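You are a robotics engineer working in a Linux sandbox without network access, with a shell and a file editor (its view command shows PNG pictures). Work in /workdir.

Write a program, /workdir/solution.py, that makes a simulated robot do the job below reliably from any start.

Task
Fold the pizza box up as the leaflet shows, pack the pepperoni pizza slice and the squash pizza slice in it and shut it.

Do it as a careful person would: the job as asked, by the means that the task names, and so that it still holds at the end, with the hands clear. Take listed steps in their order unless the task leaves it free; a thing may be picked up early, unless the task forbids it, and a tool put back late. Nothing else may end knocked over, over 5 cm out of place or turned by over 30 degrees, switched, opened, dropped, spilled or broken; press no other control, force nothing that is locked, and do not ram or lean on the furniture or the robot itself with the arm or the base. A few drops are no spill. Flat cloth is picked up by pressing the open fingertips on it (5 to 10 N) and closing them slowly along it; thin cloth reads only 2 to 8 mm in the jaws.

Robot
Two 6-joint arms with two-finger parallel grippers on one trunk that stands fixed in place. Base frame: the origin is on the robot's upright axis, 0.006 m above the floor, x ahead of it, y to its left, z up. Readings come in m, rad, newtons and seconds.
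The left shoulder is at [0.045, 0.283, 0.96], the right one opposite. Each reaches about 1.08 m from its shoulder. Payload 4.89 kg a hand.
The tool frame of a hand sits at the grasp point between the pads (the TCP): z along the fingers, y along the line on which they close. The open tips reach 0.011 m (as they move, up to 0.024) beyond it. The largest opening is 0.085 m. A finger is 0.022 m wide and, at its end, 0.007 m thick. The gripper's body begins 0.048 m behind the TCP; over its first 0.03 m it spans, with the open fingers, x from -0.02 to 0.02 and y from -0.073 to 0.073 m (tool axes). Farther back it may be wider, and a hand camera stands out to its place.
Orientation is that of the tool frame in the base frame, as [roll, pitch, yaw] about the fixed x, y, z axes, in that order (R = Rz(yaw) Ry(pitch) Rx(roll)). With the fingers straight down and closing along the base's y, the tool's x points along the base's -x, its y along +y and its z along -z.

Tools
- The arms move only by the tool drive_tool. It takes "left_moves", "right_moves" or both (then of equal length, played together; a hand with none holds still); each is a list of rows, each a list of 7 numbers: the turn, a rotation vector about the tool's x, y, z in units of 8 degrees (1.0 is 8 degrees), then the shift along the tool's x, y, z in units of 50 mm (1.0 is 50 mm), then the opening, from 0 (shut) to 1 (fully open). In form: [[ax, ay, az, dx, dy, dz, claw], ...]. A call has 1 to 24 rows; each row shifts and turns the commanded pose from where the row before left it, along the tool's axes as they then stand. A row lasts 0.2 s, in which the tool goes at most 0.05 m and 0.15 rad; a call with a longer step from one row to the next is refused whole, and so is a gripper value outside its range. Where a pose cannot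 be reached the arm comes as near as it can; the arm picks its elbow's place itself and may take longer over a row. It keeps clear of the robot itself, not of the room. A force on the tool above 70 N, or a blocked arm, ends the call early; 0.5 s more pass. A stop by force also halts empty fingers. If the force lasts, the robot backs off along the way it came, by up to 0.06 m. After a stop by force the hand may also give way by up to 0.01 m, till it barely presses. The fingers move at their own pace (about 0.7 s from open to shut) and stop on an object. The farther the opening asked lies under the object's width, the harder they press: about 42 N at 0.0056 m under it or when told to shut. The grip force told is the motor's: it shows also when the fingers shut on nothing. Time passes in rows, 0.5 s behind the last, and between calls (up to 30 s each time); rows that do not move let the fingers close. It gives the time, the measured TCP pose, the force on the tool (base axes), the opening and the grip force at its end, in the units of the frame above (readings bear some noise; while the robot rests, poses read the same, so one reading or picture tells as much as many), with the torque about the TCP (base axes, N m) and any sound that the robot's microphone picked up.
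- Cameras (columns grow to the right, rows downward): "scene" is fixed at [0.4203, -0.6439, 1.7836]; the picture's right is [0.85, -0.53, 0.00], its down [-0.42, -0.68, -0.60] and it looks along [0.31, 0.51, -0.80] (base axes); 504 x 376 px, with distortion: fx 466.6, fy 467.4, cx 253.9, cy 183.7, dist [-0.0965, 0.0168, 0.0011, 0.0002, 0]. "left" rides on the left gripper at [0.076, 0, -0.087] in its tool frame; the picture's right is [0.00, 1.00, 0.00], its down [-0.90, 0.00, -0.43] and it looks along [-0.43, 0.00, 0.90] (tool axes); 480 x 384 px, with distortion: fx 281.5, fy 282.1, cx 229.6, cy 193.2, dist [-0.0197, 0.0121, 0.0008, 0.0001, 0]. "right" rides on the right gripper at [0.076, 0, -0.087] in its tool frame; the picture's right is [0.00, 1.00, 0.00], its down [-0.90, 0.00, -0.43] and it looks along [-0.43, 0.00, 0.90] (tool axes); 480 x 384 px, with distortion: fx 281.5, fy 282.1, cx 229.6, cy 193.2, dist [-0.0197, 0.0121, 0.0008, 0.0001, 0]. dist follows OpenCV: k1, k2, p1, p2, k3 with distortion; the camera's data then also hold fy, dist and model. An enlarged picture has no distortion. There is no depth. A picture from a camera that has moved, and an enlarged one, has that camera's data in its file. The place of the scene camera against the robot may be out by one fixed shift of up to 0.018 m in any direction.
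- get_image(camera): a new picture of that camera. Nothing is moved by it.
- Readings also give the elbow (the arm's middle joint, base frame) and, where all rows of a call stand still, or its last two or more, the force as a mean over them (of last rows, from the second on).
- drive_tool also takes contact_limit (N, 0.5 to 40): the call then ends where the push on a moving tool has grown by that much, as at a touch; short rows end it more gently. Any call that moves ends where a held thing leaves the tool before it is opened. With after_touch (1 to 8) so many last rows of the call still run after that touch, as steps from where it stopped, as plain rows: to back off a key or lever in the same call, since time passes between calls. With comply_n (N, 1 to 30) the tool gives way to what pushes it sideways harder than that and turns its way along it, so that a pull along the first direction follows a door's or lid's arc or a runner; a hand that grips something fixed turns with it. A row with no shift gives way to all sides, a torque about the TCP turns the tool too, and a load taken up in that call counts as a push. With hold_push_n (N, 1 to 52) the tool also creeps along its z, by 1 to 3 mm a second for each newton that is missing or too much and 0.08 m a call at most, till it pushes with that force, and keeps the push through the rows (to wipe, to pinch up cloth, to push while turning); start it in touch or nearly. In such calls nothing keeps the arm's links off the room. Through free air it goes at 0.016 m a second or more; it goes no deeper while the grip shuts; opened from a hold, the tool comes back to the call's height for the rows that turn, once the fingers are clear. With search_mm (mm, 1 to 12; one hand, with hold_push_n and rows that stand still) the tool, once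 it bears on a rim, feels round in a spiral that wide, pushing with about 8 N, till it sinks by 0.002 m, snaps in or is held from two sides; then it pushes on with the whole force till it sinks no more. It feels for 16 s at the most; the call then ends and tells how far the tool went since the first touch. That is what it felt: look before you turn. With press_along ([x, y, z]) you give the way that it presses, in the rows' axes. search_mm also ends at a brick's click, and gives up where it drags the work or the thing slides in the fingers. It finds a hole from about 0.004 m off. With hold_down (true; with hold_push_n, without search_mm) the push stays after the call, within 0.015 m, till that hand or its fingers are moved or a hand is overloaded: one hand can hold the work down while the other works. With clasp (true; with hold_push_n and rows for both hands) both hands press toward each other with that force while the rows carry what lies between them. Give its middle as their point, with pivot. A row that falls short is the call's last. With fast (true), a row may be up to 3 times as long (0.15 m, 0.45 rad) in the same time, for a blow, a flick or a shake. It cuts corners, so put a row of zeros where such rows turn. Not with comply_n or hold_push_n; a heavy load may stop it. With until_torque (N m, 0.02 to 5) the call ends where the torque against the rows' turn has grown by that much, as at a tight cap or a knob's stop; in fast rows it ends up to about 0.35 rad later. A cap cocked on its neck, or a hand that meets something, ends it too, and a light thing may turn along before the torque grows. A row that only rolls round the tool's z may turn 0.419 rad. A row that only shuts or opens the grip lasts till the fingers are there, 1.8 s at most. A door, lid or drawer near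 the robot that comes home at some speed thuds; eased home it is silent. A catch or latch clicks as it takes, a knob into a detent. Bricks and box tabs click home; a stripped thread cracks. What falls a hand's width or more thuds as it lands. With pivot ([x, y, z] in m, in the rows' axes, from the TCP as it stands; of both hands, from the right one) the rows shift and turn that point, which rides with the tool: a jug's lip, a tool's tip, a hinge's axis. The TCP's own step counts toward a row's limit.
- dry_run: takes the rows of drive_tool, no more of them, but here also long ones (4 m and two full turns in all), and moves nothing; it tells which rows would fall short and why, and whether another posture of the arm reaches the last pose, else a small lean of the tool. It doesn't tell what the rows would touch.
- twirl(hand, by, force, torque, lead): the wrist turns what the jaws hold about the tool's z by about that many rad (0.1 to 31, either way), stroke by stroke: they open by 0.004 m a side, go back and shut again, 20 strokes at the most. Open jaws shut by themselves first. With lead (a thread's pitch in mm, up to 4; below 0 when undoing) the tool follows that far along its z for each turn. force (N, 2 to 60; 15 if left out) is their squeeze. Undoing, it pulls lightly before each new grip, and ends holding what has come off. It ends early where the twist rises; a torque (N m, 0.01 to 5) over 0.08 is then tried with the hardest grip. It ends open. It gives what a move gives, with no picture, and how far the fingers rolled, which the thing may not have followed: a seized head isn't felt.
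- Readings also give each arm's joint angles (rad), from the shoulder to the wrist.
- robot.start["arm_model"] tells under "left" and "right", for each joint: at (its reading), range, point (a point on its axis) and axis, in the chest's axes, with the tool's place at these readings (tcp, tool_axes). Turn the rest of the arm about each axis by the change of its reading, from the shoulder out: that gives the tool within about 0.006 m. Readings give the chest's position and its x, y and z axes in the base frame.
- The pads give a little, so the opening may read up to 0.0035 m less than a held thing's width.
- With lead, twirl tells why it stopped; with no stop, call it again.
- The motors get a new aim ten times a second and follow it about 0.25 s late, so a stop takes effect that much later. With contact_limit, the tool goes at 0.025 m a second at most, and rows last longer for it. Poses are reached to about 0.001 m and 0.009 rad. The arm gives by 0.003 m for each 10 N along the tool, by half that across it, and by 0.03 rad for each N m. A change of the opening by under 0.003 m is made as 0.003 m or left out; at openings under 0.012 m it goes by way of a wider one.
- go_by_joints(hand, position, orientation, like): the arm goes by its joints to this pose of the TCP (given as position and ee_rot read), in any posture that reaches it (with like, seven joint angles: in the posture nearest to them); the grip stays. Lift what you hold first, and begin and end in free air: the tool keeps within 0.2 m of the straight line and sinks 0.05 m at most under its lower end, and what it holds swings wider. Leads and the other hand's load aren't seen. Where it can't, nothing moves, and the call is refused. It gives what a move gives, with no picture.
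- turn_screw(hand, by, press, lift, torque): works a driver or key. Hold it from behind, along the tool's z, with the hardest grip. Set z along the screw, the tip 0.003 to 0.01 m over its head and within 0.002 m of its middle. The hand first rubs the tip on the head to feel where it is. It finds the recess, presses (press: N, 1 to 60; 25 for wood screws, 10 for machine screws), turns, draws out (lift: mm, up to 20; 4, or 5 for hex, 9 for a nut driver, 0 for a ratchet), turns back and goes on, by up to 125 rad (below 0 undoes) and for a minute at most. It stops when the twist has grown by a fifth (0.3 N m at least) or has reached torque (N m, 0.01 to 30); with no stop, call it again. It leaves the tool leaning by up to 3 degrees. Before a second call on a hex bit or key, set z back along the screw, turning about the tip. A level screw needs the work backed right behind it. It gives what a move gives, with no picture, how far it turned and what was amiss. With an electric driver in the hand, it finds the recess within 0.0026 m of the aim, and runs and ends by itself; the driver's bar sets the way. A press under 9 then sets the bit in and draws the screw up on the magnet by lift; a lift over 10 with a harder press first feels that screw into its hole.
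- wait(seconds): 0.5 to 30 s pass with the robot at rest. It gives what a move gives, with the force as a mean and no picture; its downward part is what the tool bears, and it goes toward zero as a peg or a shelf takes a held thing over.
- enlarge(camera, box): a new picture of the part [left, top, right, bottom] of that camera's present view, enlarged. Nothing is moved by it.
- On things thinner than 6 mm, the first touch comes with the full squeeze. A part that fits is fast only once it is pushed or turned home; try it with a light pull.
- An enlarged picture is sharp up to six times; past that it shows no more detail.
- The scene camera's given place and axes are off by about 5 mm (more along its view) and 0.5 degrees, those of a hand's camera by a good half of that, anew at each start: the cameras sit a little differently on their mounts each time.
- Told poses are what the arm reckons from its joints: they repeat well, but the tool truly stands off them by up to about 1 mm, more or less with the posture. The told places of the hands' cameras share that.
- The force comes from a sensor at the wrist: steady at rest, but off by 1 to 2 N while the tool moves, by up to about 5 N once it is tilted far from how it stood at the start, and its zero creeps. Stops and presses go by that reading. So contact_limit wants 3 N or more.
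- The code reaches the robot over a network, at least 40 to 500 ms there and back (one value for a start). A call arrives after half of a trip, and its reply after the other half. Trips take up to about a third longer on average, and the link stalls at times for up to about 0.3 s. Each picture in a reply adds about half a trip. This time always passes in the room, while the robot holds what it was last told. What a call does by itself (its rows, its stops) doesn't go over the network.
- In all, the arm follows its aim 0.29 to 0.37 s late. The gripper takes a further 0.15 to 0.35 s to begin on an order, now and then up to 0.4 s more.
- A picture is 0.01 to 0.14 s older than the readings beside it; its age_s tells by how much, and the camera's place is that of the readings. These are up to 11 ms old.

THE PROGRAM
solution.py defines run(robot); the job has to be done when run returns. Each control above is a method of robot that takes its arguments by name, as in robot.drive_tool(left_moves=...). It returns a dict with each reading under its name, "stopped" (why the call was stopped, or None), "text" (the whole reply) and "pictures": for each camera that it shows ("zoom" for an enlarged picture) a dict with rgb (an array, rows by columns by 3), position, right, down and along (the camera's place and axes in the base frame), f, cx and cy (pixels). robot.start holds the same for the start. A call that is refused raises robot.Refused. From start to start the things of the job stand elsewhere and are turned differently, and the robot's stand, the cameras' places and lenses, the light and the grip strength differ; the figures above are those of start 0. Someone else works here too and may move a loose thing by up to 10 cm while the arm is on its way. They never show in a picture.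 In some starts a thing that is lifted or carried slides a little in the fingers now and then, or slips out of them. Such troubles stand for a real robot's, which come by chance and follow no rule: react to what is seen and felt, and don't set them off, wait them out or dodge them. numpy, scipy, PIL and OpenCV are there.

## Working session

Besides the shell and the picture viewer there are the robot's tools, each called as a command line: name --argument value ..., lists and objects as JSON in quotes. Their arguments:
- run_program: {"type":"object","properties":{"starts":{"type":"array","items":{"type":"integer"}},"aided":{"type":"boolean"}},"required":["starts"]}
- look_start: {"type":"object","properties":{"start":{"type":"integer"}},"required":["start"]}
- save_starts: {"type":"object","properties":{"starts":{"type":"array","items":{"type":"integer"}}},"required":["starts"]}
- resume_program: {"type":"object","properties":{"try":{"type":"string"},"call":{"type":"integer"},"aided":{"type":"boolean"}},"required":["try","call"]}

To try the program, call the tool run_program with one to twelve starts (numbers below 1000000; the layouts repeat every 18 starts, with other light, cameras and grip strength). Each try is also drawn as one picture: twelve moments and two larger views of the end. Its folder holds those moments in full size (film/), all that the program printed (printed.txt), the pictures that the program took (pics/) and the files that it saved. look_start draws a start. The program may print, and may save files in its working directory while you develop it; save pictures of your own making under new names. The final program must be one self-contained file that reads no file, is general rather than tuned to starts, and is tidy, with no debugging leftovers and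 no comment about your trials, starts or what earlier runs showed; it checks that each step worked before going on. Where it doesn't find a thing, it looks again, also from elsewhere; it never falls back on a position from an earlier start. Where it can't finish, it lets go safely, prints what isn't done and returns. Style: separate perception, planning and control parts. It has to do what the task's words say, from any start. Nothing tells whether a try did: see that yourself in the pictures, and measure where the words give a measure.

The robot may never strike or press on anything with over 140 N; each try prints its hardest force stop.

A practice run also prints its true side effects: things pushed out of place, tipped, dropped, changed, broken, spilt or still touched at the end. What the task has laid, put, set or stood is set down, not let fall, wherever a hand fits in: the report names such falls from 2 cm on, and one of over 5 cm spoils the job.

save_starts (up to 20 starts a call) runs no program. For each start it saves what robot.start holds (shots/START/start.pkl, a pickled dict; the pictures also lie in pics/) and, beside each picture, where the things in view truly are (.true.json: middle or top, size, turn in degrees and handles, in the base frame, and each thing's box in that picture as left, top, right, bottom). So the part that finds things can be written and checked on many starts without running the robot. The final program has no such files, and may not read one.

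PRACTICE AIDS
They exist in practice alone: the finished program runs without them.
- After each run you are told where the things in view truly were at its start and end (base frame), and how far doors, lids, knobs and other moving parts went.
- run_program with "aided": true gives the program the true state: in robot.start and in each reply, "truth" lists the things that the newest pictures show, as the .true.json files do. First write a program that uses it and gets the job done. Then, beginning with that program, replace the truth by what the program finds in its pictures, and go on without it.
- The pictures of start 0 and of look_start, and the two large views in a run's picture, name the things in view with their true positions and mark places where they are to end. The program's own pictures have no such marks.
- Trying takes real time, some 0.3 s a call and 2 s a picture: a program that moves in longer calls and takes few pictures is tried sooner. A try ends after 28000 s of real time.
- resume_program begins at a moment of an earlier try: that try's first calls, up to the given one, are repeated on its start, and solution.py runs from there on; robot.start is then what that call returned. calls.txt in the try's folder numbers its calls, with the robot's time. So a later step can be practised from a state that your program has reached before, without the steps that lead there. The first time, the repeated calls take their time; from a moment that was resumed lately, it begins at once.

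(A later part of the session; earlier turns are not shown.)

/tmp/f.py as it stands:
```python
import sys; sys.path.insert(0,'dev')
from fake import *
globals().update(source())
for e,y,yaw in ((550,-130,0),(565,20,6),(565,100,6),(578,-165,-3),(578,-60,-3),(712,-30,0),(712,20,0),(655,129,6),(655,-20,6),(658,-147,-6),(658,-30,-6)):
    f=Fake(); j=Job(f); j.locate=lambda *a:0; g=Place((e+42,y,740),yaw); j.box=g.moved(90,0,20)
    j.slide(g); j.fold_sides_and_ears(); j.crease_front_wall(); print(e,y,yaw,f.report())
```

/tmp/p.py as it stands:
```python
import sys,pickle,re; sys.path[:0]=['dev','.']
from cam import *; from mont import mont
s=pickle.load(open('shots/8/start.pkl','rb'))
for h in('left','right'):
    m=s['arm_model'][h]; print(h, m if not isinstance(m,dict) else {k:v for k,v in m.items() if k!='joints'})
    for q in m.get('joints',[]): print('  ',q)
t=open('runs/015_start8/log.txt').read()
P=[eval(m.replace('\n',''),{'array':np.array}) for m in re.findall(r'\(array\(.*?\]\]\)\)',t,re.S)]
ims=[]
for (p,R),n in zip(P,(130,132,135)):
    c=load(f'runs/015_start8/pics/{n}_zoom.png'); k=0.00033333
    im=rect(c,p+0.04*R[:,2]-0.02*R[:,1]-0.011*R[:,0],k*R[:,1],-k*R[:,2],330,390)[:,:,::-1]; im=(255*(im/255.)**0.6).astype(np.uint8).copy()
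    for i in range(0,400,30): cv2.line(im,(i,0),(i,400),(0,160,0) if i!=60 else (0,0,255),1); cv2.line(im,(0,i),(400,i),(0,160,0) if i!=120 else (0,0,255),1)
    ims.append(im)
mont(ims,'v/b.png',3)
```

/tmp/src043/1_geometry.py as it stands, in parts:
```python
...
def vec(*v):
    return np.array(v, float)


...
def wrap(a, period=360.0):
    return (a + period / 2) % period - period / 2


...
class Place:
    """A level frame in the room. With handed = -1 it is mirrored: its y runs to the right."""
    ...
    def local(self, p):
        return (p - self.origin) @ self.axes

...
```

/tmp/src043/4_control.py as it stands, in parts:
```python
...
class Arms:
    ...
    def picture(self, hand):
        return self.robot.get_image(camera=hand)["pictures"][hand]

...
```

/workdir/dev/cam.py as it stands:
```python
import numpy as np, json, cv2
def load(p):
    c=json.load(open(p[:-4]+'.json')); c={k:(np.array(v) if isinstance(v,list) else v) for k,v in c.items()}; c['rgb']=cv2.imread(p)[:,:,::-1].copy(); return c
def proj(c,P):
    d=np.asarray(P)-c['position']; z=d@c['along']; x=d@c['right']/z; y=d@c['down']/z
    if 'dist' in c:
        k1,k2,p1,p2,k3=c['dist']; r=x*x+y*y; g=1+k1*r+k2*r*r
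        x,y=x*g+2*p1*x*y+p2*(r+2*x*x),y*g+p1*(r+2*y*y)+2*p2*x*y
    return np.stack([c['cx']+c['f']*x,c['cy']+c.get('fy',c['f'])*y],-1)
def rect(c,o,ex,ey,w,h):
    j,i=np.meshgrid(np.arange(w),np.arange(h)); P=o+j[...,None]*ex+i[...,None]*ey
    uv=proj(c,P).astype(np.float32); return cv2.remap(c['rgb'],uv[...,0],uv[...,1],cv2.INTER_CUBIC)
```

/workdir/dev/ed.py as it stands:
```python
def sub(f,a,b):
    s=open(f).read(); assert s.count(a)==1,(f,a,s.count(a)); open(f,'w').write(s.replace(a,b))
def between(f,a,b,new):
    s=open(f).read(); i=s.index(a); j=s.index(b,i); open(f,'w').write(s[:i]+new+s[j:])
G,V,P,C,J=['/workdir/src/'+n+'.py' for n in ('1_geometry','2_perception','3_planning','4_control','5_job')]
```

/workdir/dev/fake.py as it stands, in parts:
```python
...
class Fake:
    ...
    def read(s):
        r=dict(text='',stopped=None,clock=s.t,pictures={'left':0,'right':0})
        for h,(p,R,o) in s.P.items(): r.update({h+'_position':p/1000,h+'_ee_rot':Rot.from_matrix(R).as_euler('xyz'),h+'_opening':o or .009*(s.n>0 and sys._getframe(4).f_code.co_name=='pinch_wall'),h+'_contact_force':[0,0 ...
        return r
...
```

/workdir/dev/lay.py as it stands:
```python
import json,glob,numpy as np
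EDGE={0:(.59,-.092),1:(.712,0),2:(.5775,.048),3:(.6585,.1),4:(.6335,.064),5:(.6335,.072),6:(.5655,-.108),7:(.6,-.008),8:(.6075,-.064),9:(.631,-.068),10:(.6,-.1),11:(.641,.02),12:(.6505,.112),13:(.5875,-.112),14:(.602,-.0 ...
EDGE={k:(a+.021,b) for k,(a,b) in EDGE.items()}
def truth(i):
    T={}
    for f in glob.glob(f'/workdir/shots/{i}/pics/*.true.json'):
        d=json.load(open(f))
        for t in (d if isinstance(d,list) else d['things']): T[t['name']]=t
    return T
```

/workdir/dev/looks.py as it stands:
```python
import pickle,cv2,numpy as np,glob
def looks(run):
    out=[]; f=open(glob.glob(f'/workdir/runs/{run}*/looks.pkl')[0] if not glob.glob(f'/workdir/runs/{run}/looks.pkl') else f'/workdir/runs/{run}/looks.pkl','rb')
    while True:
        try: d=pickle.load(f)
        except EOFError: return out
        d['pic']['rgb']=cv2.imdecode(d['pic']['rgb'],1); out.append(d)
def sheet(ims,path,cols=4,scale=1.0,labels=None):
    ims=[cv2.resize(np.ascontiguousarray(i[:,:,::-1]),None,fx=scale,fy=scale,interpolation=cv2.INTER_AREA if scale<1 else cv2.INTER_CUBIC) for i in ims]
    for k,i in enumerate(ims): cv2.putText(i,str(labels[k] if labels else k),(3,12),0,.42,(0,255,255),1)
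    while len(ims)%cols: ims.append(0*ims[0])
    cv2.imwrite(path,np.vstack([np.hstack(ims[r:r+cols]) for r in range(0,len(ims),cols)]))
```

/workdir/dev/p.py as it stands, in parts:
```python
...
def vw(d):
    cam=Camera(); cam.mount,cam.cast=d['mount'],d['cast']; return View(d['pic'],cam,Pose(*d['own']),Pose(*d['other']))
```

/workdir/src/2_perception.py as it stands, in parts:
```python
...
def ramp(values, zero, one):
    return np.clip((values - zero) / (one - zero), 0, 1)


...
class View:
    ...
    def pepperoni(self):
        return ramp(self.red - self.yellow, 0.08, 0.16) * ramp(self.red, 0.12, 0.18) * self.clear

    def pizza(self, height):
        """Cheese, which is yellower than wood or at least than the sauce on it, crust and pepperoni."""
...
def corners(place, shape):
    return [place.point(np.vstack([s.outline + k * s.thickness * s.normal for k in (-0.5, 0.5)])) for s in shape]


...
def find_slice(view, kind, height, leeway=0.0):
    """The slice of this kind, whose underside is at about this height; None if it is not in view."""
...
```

View /workdir/v/a.png

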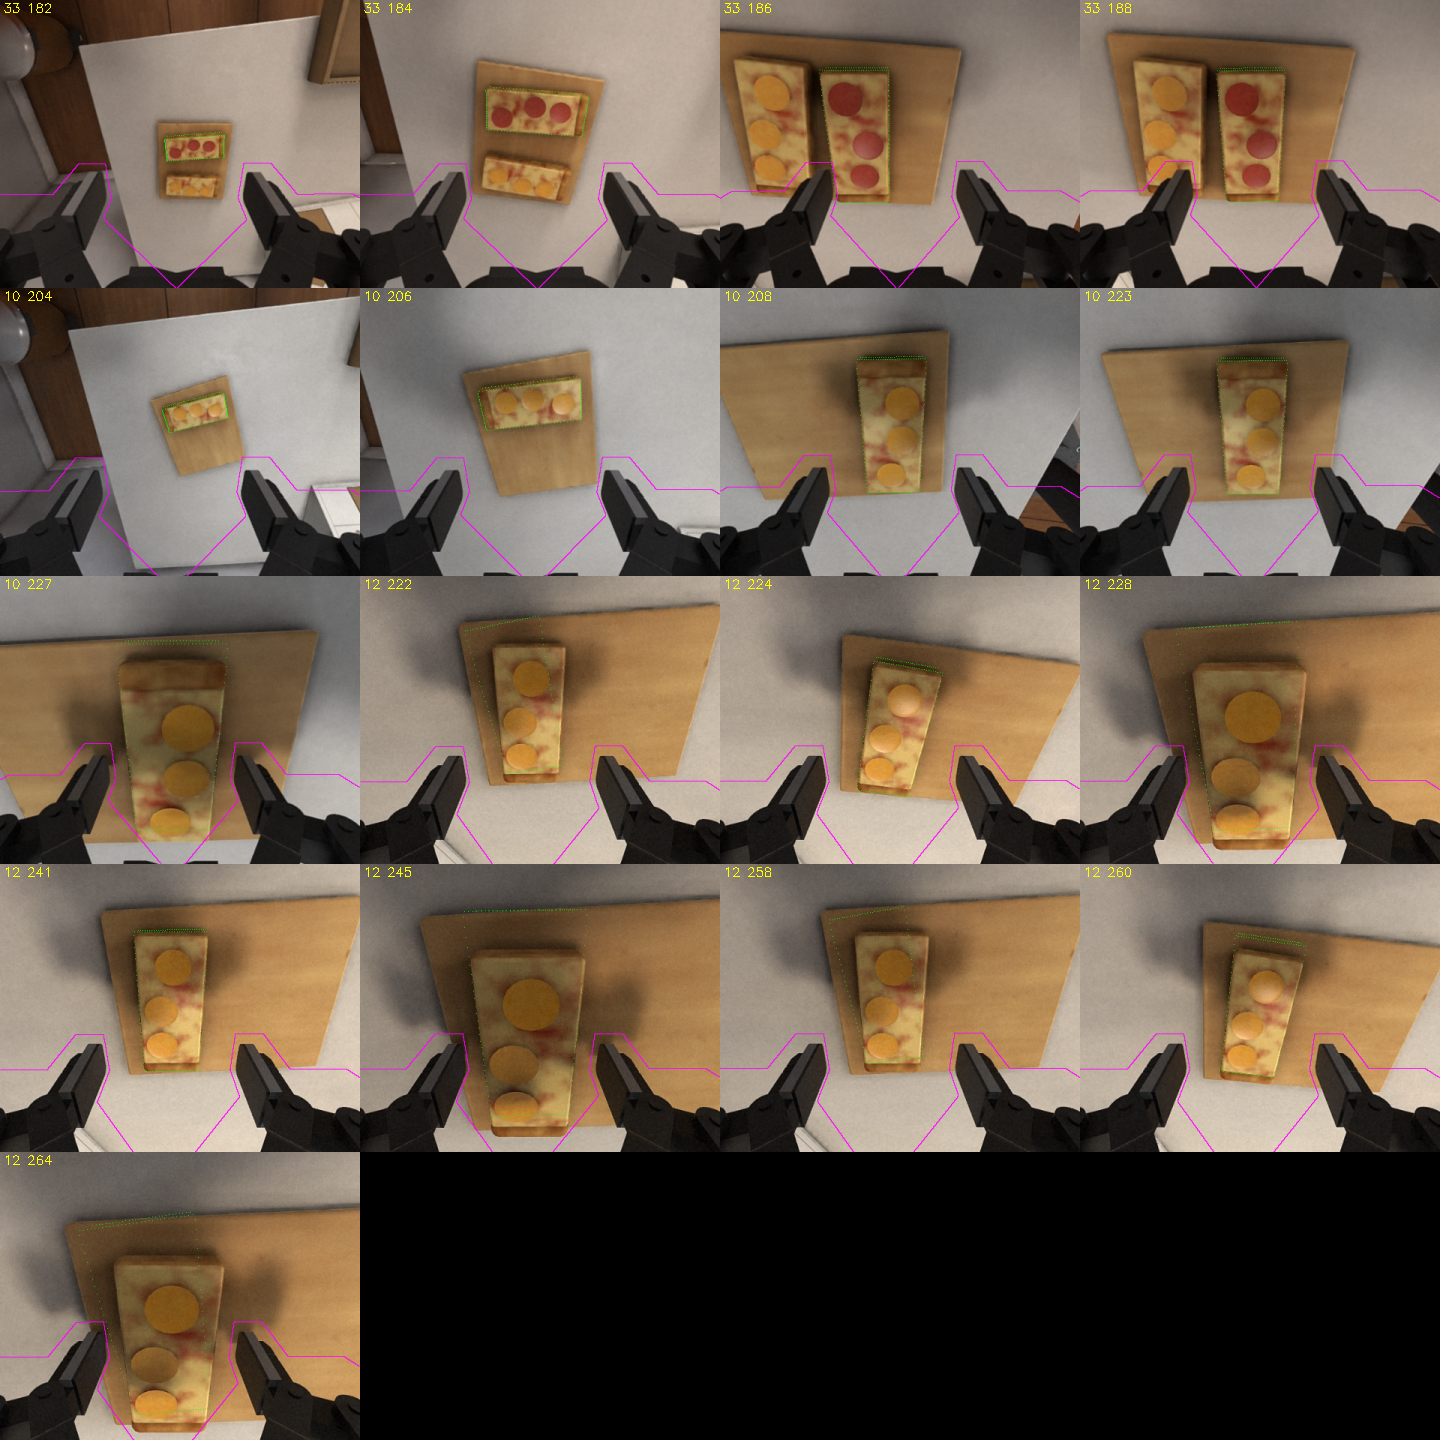

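```bash
cd /workdir; cat dev/s.py; cat > /tmp/a.py <<'E'
exec(open('/workdir/dev/p.py').read())
ims=[];lab=[]
def cm(a,lo,hi): return cv2.applyColorMap(np.uint8(255*ramp(a,lo,hi)),cv2.COLORMAP_TURBO)[:,:,::-1]
for run,ns in (('044_start12',(222,228)),('044_start10',(227,)),('044_start33',(188,))):
    for d in looks(run):
        if d['n'] in ns:
            v=vw(d); z=d['box'][0][2]+22
            ims+=[v.picture['rgb'],cm(v.yellow,0.2,0.9),cm(v.red-.58*v.yellow,-.2,.2),cm(v.pizza(z),-.5,1)]; lab+=[run,'yellow .2-.9','ruddy +-.2','pizza']
            print(d['cast'])
sheet(ims,'/workdir/v/a.png',4,0.75,lab)
E
python3 /tmp/a.py
```

```text
exec(open('/workdir/dev/p.py').read())
for r in sys.argv[1:]:
  L=looks(r); b,m,V=calib(L,False); ims=[]; lab=[]
  for k,d in enumerate(L):
    if d['tag'].startswith('pack') or k in (0,15,19):
      v=mk(d,m); im=None; o=[]
      for kind,t in d['slices'].items():
        T=Place(1000*vec(*t['centre'][:2],t['foot_top_z'][0]),t['yaw']); p=find_slice(v,kind,T.origin[2]-6)
        if p: o.append(f"{kind[0]} {T.local(p.origin)} {wrap(p.yaw-T.yaw,180):.1f} f{cv2.mean(v.pizza(T.origin[2]+17),v.cover(corners(p,SLICE)))[0]:.2f} s{cv2.mean(v.pepperoni(),v.cover(corners(p,SLICE)))[0]:.2f}")
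      print(k,*o); ims.append(np.uint8(v.picture['rgb']*(.55+.45*v.pizza(T.origin[2]+17)[...,None]))); lab.append(k)
  sheet(ims,f'v/{r}.png',6,.6,lab)
(0.07056045532226562, 0.08964681625366211)
(0.07056045532226562, 0.08964681625366211)
(0.01778888702392578, 0.020772457122802734)
(0.0889134407043457, 0.08366775512695312)
```

View /workdir/v/a.png

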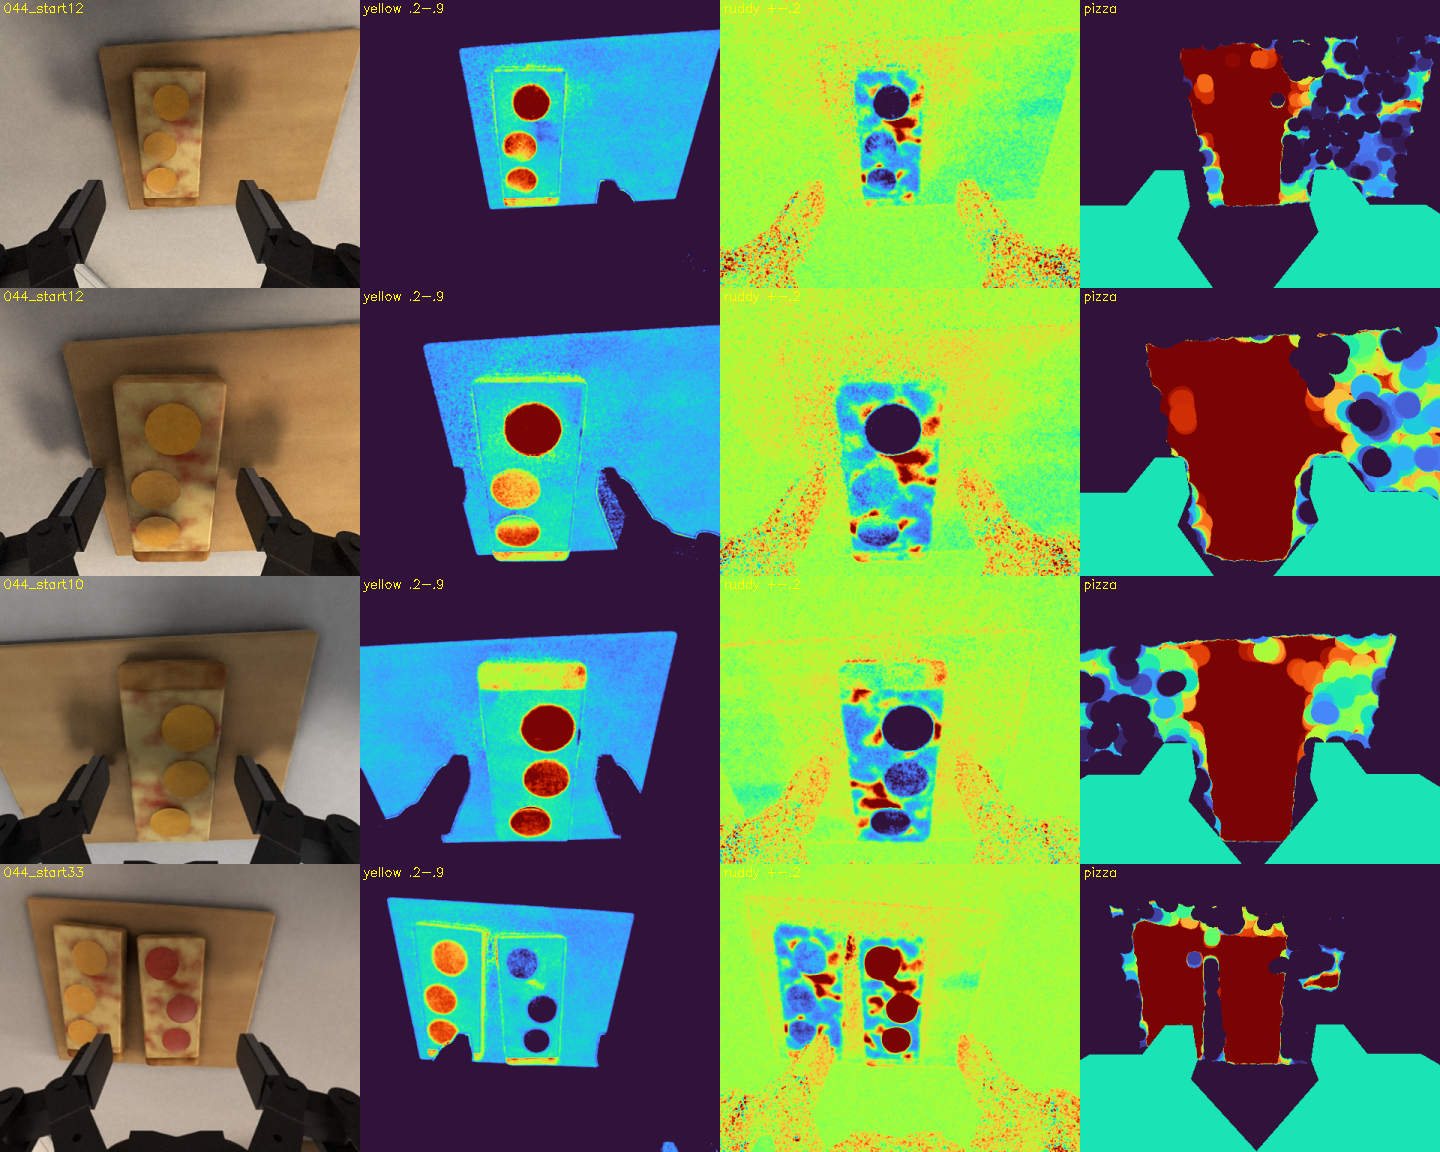

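```bash
cd /workdir && nproc; cat > dev/s2.py <<'E'
"""all recorded slice looks: error statistics of find_slice.  python3 dev/s2.py 043 044"""
exec(open('/workdir/dev/p.py').read())
import glob,os
from multiprocessing import Pool
cv2.setNumThreads(1)
def one(r):
    out=[]; L=looks(r); k12=pickle.load(open(f'/workdir/runs/{r}/state12.pkl','rb'))['n'] if os.path.exists(f'/workdir/runs/{r}/state12.pkl') else 1e9
    for d in L:
        if not d['tag'].startswith('pack') or 'carry' in d['tag'] or d['tag'].endswith('look') or 'slices' not in d: continue
        v=vw(d); z=d['box'][0][2]; box=Place(*d['box'])
        for kind,t in d['slices'].items():
            T=Place(1000*vec(*t['centre'][:2],t['foot_top_z'][0]),t['yaw']); inbox=max(abs(box.local(T.origin)))<86
            mine=(kind=='pepperoni')==(d['n']<=k12)
            if d['tag'].endswith('packed'):
                if not inbox: continue
                p=find_slice(v,kind,z+1.5); c='packed'
            elif inbox: continue
            elif d['tag'].endswith('take'): p=find_slice(v,kind,T.origin[2]); c='between'
            else: p=find_slice(v,kind,z+5,7); h=d['own'][0][2]-z; c='far' if h>280 else 'mid' if h>140 else 'hover'
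            if not mine and c!='packed': c='other '+c
            out.append((c,r,d['n'],kind,None if p is None else np.r_[T.local(p.origin),wrap(p.yaw-T.yaw,180)]))
    return out
R=[os.path.basename(p) for a in sys.argv[1:] for p in sorted(glob.glob(f'/workdir/runs/{a}*'))]
with Pool(4) as P_: A=sum(P_.map(one,R),[])
for c in sorted({a[0] for a in A}):
    E=np.array([a[4] for a in A if a[0]==c and a[4] is not None]).reshape(-1,4); miss=[(a[1],a[2]) for a in A if a[0]==c and a[4] is None]
    print(c,len(E),'missed',len(miss),miss[:3],'rms',np.sqrt((E**2).mean(0)),'max',abs(E).max(0) if len(E) else '')
    if not c.startswith('other'):
        for a in A:
            if a[0]==c and a[4] is not None and (abs(a[4])>(7,3.5,99,3)).any(): print('    ',*a[1:])
E
time python3 dev/s2.py 042 043 044
```

```text
2
between 31 missed 0 [] rms [6.6 1.2 0.  1.5] max [17.7  4.9  0.   7.6]
     044_start10 227 squash [-8.2 -0.4  0.   0. ]
     044_start12 201 pepperoni [17.3 -0.5  0.  -0.4]
     044_start12 228 squash [16.9  0.6  0.   2.8]
     044_start12 245 squash [17.1 -1.2  0.   0.6]
     044_start12 264 squash [17.7  4.9  0.   7.6]
far 41 missed 0 [] rms [1.8 1.  3.3 0.6] max [ 6.4  2.  11.4  2. ]
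hover 51 missed 0 [] rms [3.9 1.5 3.3 1.9] max [15.1  6.2  4.3 10. ]
     044_start12 197 pepperoni [11.6 -0.8  4.2  0. ]
     044_start12 222 squash [15.1  6.2  4.2 10. ]
     044_start12 258 squash [13.7  5.9  4.2  9. ]
     044_start12 260 squash [11.2 -0.4  4.2  0.4]
mid 41 missed 0 [] rms [1.1 0.7 2.9 0.4] max [4.1 1.7 4.2 1. ]
other between 1 missed 14 [('043_start24', 198), ('043_start3', 190), ('043_start4', 204)] rms [55.3 73.8  0.  86.6] max [55.3 73.8  0.  86.6]
other far 30 missed 2 [('042_start1', 224), ('042_start1', 255)] rms [2.8 1.5 2.8 0.7] max [9.6 3.6 5.6 2. ]
other hover 23 missed 16 [('042_start1', 196), ('042_start1', 228), ('042_start1', 231)] rms [6.5 2.1 3.  1. ] max [16.2  6.9 10.3  3. ]
other mid 23 missed 5 [('042_start1', 226), ('042_start1', 257), ('042_start2', 249)] rms [1.  1.4 2.7 0.5] max [2.6 2.7 4.2 1. ]
packed 76 missed 0 [] rms [0.7 1.3 0.4 0.5] max [2.  2.4 0.8 1. ]
real	0m24.283s
user	0m45.422s
sys	0m0.532s
```

```bash
cd /workdir && cp -r src /tmp/src044 && cat > /tmp/e.py <<'E'
exec(open('/workdir/dev/ed.py').read())
between(V,'    def pizza(self, height):','def corners(place','''    def pizza(self, height):
        """Cheese, which is yellower than wood or at least than the sauce on it, crust and pepperoni."""
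        def closed(image, mm):
            size = 2 * int(mm / 2 * scale) + 1
            return cv2.morphologyEx(image, cv2.MORPH_CLOSE, cv2.getStructuringElement(cv2.MORPH_ELLIPSE, (size, size)))

        scale = self.picture["f"] / (self.eye[2] - height)
        red, yellow, spots = (cv2.GaussianBlur(image, (0, 0), max(1, scale))
                              for image in (self.red, self.yellow, self.pepperoni()))
        ruddy = (red - 0.58 * yellow) * self.clear
        cheese = np.maximum(ramp(ruddy, -0.04, -0.08), ramp(closed(ruddy, 25) - ruddy, 0.03, 0.05) * (ruddy < 0.01))
        crust = ramp(yellow, 0.52, 0.6) * ramp(ruddy, 0.1, 0.05)
        baked = np.maximum(cheese * ramp(yellow, 0.18, 0.24), crust) * ramp(self.light, 3.8, 4.1)
        return (1.5 * closed(np.maximum(baked * self.clear, spots), 11) - 0.5) * self.clear


''')
E
python3 /tmp/e.py; python3 dev/s2.py 042 043 044; python3 /tmp/a.py
```

```text
between 31 missed 0 [] rms [2.1 0.9 0.  0.4] max [4.2 1.7 0.  0.8]
far 41 missed 0 [] rms [1.8 1.1 3.4 0.6] max [ 6.4  2.7 11.4  2. ]
hover 51 missed 0 [] rms [1.2 0.9 2.4 0.4] max [2.7 2.2 4.2 1. ]
mid 41 missed 0 [] rms [1.1 0.7 2.5 0.4] max [4.1 1.5 4.2 1. ]
other between 0 missed 15 [('043_start24', 198), ('043_start3', 190), ('043_start4', 204)] rms [nan nan nan nan] max 
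other far 30 missed 2 [('042_start1', 224), ('042_start1', 255)] rms [2.7 1.5 2.7 0.7] max [9.6 3.6 4.4 2. ]
other hover 23 missed 16 [('042_start1', 196), ('042_start1', 228), ('042_start1', 231)] rms [4.7 3.2 3.8 0.6] max [16.3  9.1 10.7  2. ]
other mid 23 missed 5 [('042_start1', 226), ('042_start1', 257), ('042_start2', 249)] rms [1.2 1.2 2.2 0.5] max [3.7 2.4 4.4 1. ]
packed 76 missed 0 [] rms [0.8 1.3 0.4 0.5] max [2.  2.4 0.8 1. ]
(0.07056045532226562, 0.08964681625366211)
(0.07056045532226562, 0.08964681625366211)
(0.01778888702392578, 0.020772457122802734)
(0.0889134407043457, 0.08366775512695312)/workdir/dev/s2.py:27: RuntimeWarning: Mean of empty slice.
  print(c,len(E),'missed',len(miss),miss[:3],'rms',np.sqrt((E**2).mean(0)),'max',abs(E).max(0) if len(E) else '')
numpy/_core/_methods.py:136: RuntimeWarning: invalid value encountered in divide
  ret = um.true_divide(
```

View /workdir/v/a.png

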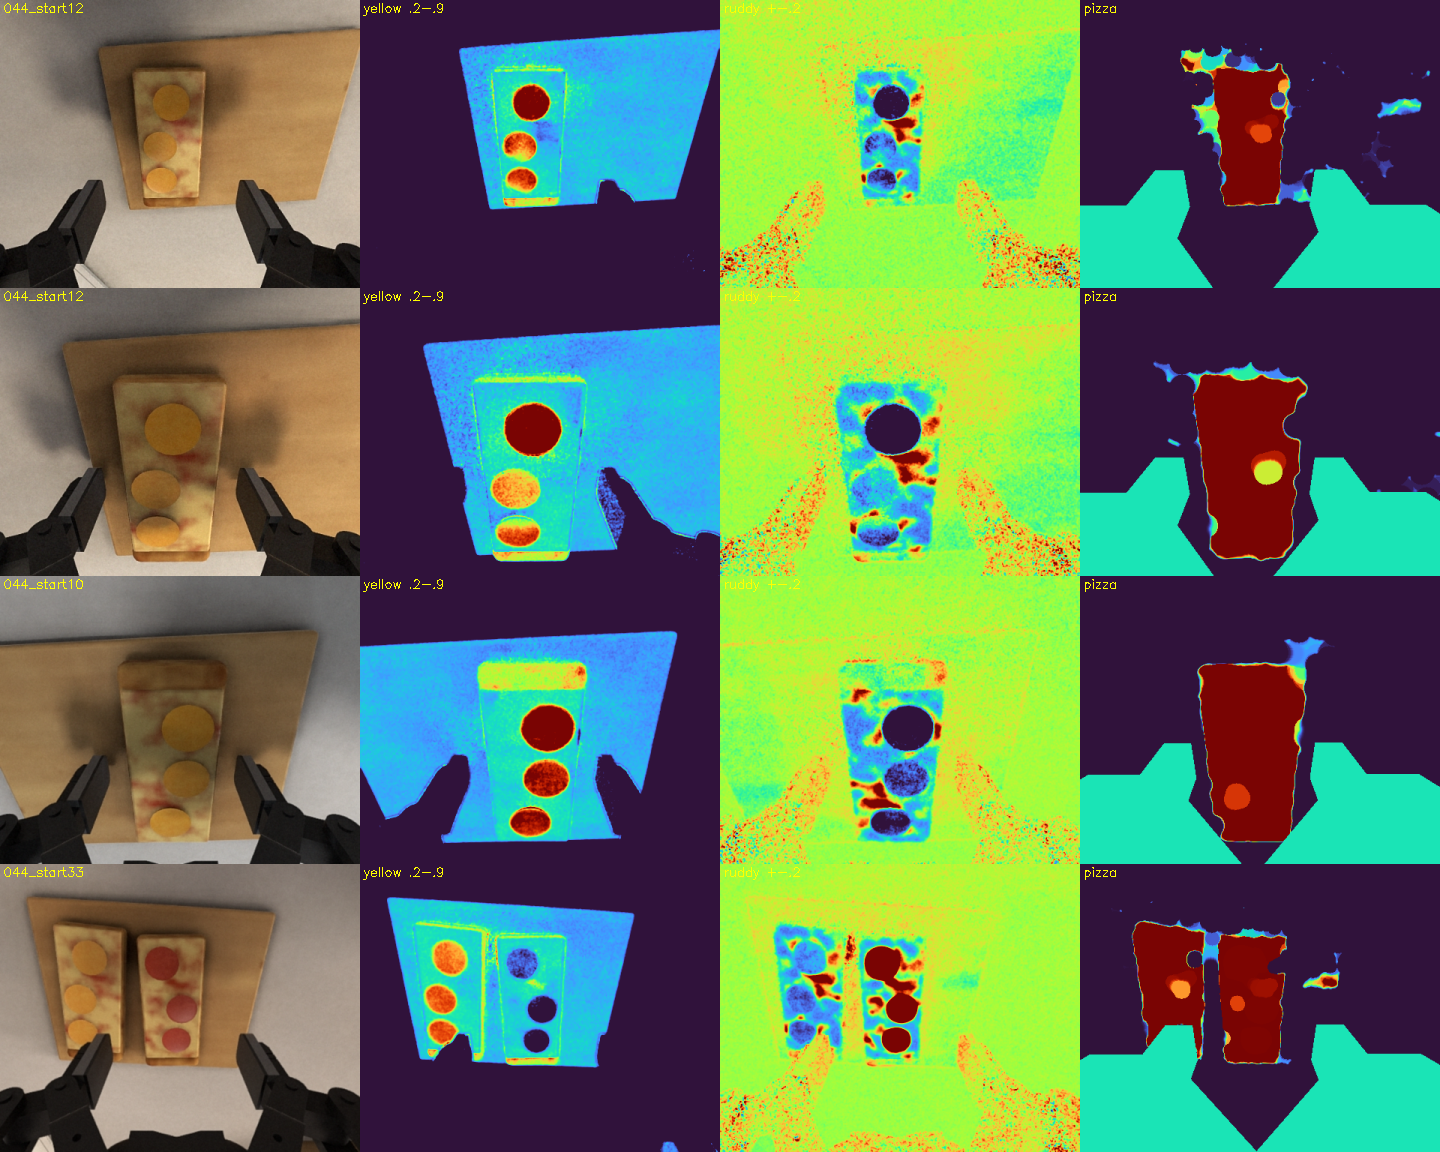

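```bash
cd /workdir; for s in 18 26 13; do echo "#### $s"; awk '/== 13/,/== 99/' runs/044_start$s/log.txt | grep -v "look err" | cut -c1-150 | tail -14; done; echo; awk '/== 11/,/== 13/' runs/038_start16/log.txt | grep -v "look err" | cut -c1-120 | head -20; head -1 runs/038_start16/log.txt; cat dev/f.py
```

```text
#### 18
236 lower_lid LD70
237 lower_lid L[2,-1,3]
239 prop_back_wall L[2,0,4]
240 shut BW86 LD75 FL82
241 shut RB92 FL98 R[0,-5,1]
242 shut LD79
243 shut LD85 FL92
244 shut LD88 FL90
245 shut LB92 LD92 FL87
247 shut R[-3,0,17]
248 shut BW90 LD90 L[2,-1,3]
250 fly BW87 LD92
== 14 push the box back onto the table call 252 t 619.9
254 push_back piz[672,71,734,2,0] pep[711,72,745,91,0] squ[642,73,745,92,0]
#### 26
233 lower_lid BW79 LD-5
234 lower_lid BW91 LD64 piz[644,-38,734,-1,0] pep[682,-36,745,88,0] squ[612,-36,745,89,0]
236 lower_lid LD69
240 shut BW86 LD74 FL82
241 shut RB93 FL103 grip 16.8/1.6
242 shut LB92 LD80 FL100 piz[644,-36,734,-1,0] grip 16.8/2.0
243 shut RB92 LD85 FL95 grip 16.8/1.6
244 shut LD88 FL90 squ[612,-34,745,89,0]
245 shut LD92 FL88
247 shut R[-5,0,18]
248 shut WT94 IW86 BW90 LD90
250 fly BW87
== 14 push the box back onto the table call 252 t 662.6
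254 push_back piz[717,-37,734,-1,0] pep[755,-36,745,88,0] squ[686,-36,745,89,0]
#### 13
235 lower_lid BW78 LD-4
236 lower_lid BW91 LD65 piz[609,21,742,3,0] pep[647,24,753,-87,0] squ[577,22,753,-87,0]
238 lower_lid LD70
242 shut BW87 LD74 FL81
243 shut RB91 BW86 LD75 FL98 R[4,-2,2]
244 shut LD79
245 shut LD85 FL93
246 shut BW87 LD88 FL90
247 shut LD92 FL88
249 shut LB91 R[-3,-1,17]
250 shut BW90 LD90 FL89
252 fly BW87
== 14 push the box back onto the table call 254 t 576.0
256 push_back piz[681,26,742,3,0] pep[718,28,753,-87,0] squ[649,26,753,-87,0]

== 11 pack the pepperoni slice call 196 t 494.9
206 take >>stopped in row 20 (right hand): the force on the tool changed by as much as was asked; the commanded pose now
210 take grip 47.7/2.8
211 carry pep[949,-234,769,-48,0] grip 47.1/2.1
212 carry pep[748,9,813,92,0] grip 47.1/2.1
213 carry pep[729,118,765,92,0] grip 47.1/2.9
215 carry pep[729,113,755,92,0] grip 47.7/2.8
216 carry piz[696,116,744,2,0] pep[732,113,755,92,0]
== 12 pack the squash slice call 220 t 533.7
228 reach_for squ[955,-222,762,-55,0]
236 take >>stopped in row 18 (right hand): the force on the tool changed by as much as was asked; the commanded pose now
240 take grip 47.1/3.5
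241 carry squ[955,-222,769,-55,0] grip 46.8/2.6
242 carry squ[740,-19,814,92,0] grip 46.8/2.9
243 carry squ[662,114,765,92,0] grip 46.8/2.8
245 carry squ[661,113,755,92,0] grip 46.8/3.2
== 13 shut the lid call 250 t 585.6
0 run piz[799,129,744,-12,0] pep[949,-234,762,-47,0] squ[1027,-172,762,-54,0]
import sys; sys.path.insert(0,'dev')
from fake import *
from lay import *
G=source(); globals().update(G)
for i in map(int,sys.argv[1:] or range(18)):
    T=truth(i); b=T['pizza box']; h=1 if abs(b['yaw'])<90 else -1; B=Place(1000*np.array(b['centre']),wrap(b['yaw'],180),h); e=EDGE[i]
    S={k:Place(1000*vec(*T[k+' pizza slice']['centre'][:2],T[k+' pizza slice']['foot_top_z'][0]),T[k+' pizza slice']['yaw']) for k in ('pepperoni','squash')}
    def rake(p,_r=rake_path):
        path=_r(p); p.origin[:2]+=(path[2].p-path[1].p)[:2]*.85; return path
    def carry(g,p,b,berth,_c=carry_path):
        S[[k for k in BERTHS if BERTHS[k]==berth][0]]=Place(b.point((*berth,1.5)),b.yaw+90); return _c(g,p,b,berth)
    G.update(View=lambda *a:0,box_share=lambda *a:1,track_box=lambda v,b,f,c:(b,f),find_blank=lambda *a:B,calibrate=lambda *a:B,find_table_edge=lambda *a:Place((1000*e[0],0,B.origin[2]),-np.degrees(np.arctan(e[1])),h),find_slice=lambda v,k,*a:S[k],rake_path=rake,carry_path=carry,print=lambda m:m[0]=='T' or print(m[:70]))
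    G.update(topping=lambda *a:0,find_held=lambda v,p,e:e); Arms.grip=lambda s,h:2
    f=Fake(); run(f); print(i,f.report())
```

```bash
cd /workdir && cat > /tmp/a.py <<'E'
exec(open('/workdir/dev/p.py').read())
import glob,os
for p in sorted(glob.glob('/workdir/runs/04[234]*')):
    r=os.path.basename(p); L=looks(r)
    if not L[-1]['tag'].startswith('push_back'): continue
    pre=[d for d in L if d['tag'].startswith('shut')][0]['tfolds']
    o=[]
    for d in L[-2:]:
        f=d['tfolds']; o.append(f"BW{f['back wall']:.1f} LD{f['lid']:.1f} slope {180-f['back wall']-f['lid']:.1f} FL{f['flap']:.1f}")
    print(r,f"pre FL{pre['flap']:.0f} W{pre['near wing']:.0f},{pre['far wing']:.0f} BW{pre['back wall']:.0f} |",' | '.join(o),f"W{f['near wing']:.0f},{f['far wing']:.0f} FW{f['front wall']:.0f} WT{f['wall top']:.0f} IW{f['inner wall']:.0f} E{f['near back ear']:.0f},{f['far back ear']:.0f} S{f['near side']:.0f},{f['far side']:.0f}")
E
python3 /tmp/a.py; ls runs/044_start26 runs/044_start26/film
```

```text
042_start17 pre FL76 W95,95 BW34 | BW87.7 LD90.9 slope 1.4 FL88.6 | BW87.4 LD90.6 slope 2.0 FL88.7 W95,95 FW89 WT94 IW85 E93,93 S92,92
043_start24 pre FL77 W93,94 BW34 | BW87.8 LD92.3 slope -0.1 FL87.4 | BW87.5 LD91.8 slope 0.7 FL87.7 W93,94 FW89 WT93 IW86 E92,93 S92,91
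043_start3 pre FL76 W96,92 BW35 | BW87.4 LD91.5 slope 1.1 FL87.9 | BW87.3 LD91.2 slope 1.5 FL88.1 W96,92 FW89 WT92 IW87 E90,91 S92,92
043_start4 pre FL75 W96,95 BW34 | BW87.5 LD91.8 slope 0.7 FL87.8 | BW87.4 LD91.5 slope 1.1 FL87.9 W96,95 FW89 WT92 IW87 E92,92 S92,92
043_start5 pre FL78 W96,92 BW35 | BW87.4 LD91.7 slope 0.9 FL87.8 | BW87.3 LD91.0 slope 1.7 FL88.3 W96,92 FW89 WT93 IW86 E90,91 S92,92
043_start7 pre FL77 W97,97 BW34 | BW87.5 LD92.3 slope 0.2 FL87.3 | BW87.5 LD92.3 slope 0.2 FL87.3 W97,96 FW89 WT93 IW86 E92,92 S92,92
044_start10 pre FL78 W92,94 BW35 | BW87.3 LD90.9 slope 1.8 FL88.4 | BW87.3 LD90.9 slope 1.8 FL88.4 W92,94 FW89 WT94 IW85 E91,91 S92,92
044_start11 pre FL78 W94,96 BW35 | BW87.4 LD91.8 slope 0.8 FL87.7 | BW87.4 LD91.8 slope 0.8 FL87.7 W94,95 FW89 WT94 IW85 E91,91 S92,92
044_start12 pre FL77 W95,94 BW34 | BW87.3 LD91.4 slope 1.3 FL88.0 | BW87.3 LD91.2 slope 1.5 FL88.1 W95,93 FW89 WT93 IW86 E91,91 S92,92
044_start13 pre FL78 W94,95 BW35 | BW87.3 LD90.8 slope 1.9 FL88.4 | BW87.3 LD90.7 slope 2.0 FL88.5 W93,95 FW89 WT94 IW85 E91,91 S92,92
044_start14 pre FL78 W96,95 BW35 | BW87.3 LD91.2 slope 1.5 FL88.1 | BW87.3 LD90.7 slope 2.0 FL88.5 W95,95 FW89 WT93 IW86 E91,91 S92,92
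044_start18 pre FL76 W95,95 BW34 | BW87.4 LD92.1 slope 0.5 FL87.5 | BW87.4 LD91.7 slope 0.9 FL87.8 W95,94 FW89 WT92 IW87 E91,91 S92,92
044_start19 pre FL77 W95,94 BW35 | BW87.4 LD91.5 slope 1.1 FL87.9 | BW87.3 LD90.9 slope 1.8 FL88.4 W95,94 FW89 WT93 IW86 E91,91 S92,92
044_start26 pre FL77 W96,95 BW35 | BW87.4 LD91.6 slope 1.0 FL87.8 | BW87.4 LD91.6 slope 1.0 FL87.8 W96,95 FW89 WT94 IW86 E92,91 S92,91
044_start27 pre FL78 W94,93 BW36 | BW87.3 LD90.9 slope 1.8 FL88.4 | BW87.2 LD90.2 slope 2.6 FL88.8 W94,93 FW89 WT94 IW85 E90,91 S92,91
runs/044_start26:
calls.txt
film
film.png
log.txt
looks.pkl
pics
printed.txt
solution.py
state0.pkl
state1.pkl
state10.pkl
state11.pkl
state12.pkl
state13.pkl
state14.pkl
state2.pkl
state3.pkl
state4.pkl
state5.pkl
state6.pkl
state7.pkl
state8.pkl
state9.pkl

runs/044_start26/film:
00_0s.png
01_30s.png
02_60s.png
03_90s.png
04_118s.png
05_153s.png
06_208s.png
07_267s.png
08_338s.png
09_429s.png
10_561s.png
11_677s.png
```

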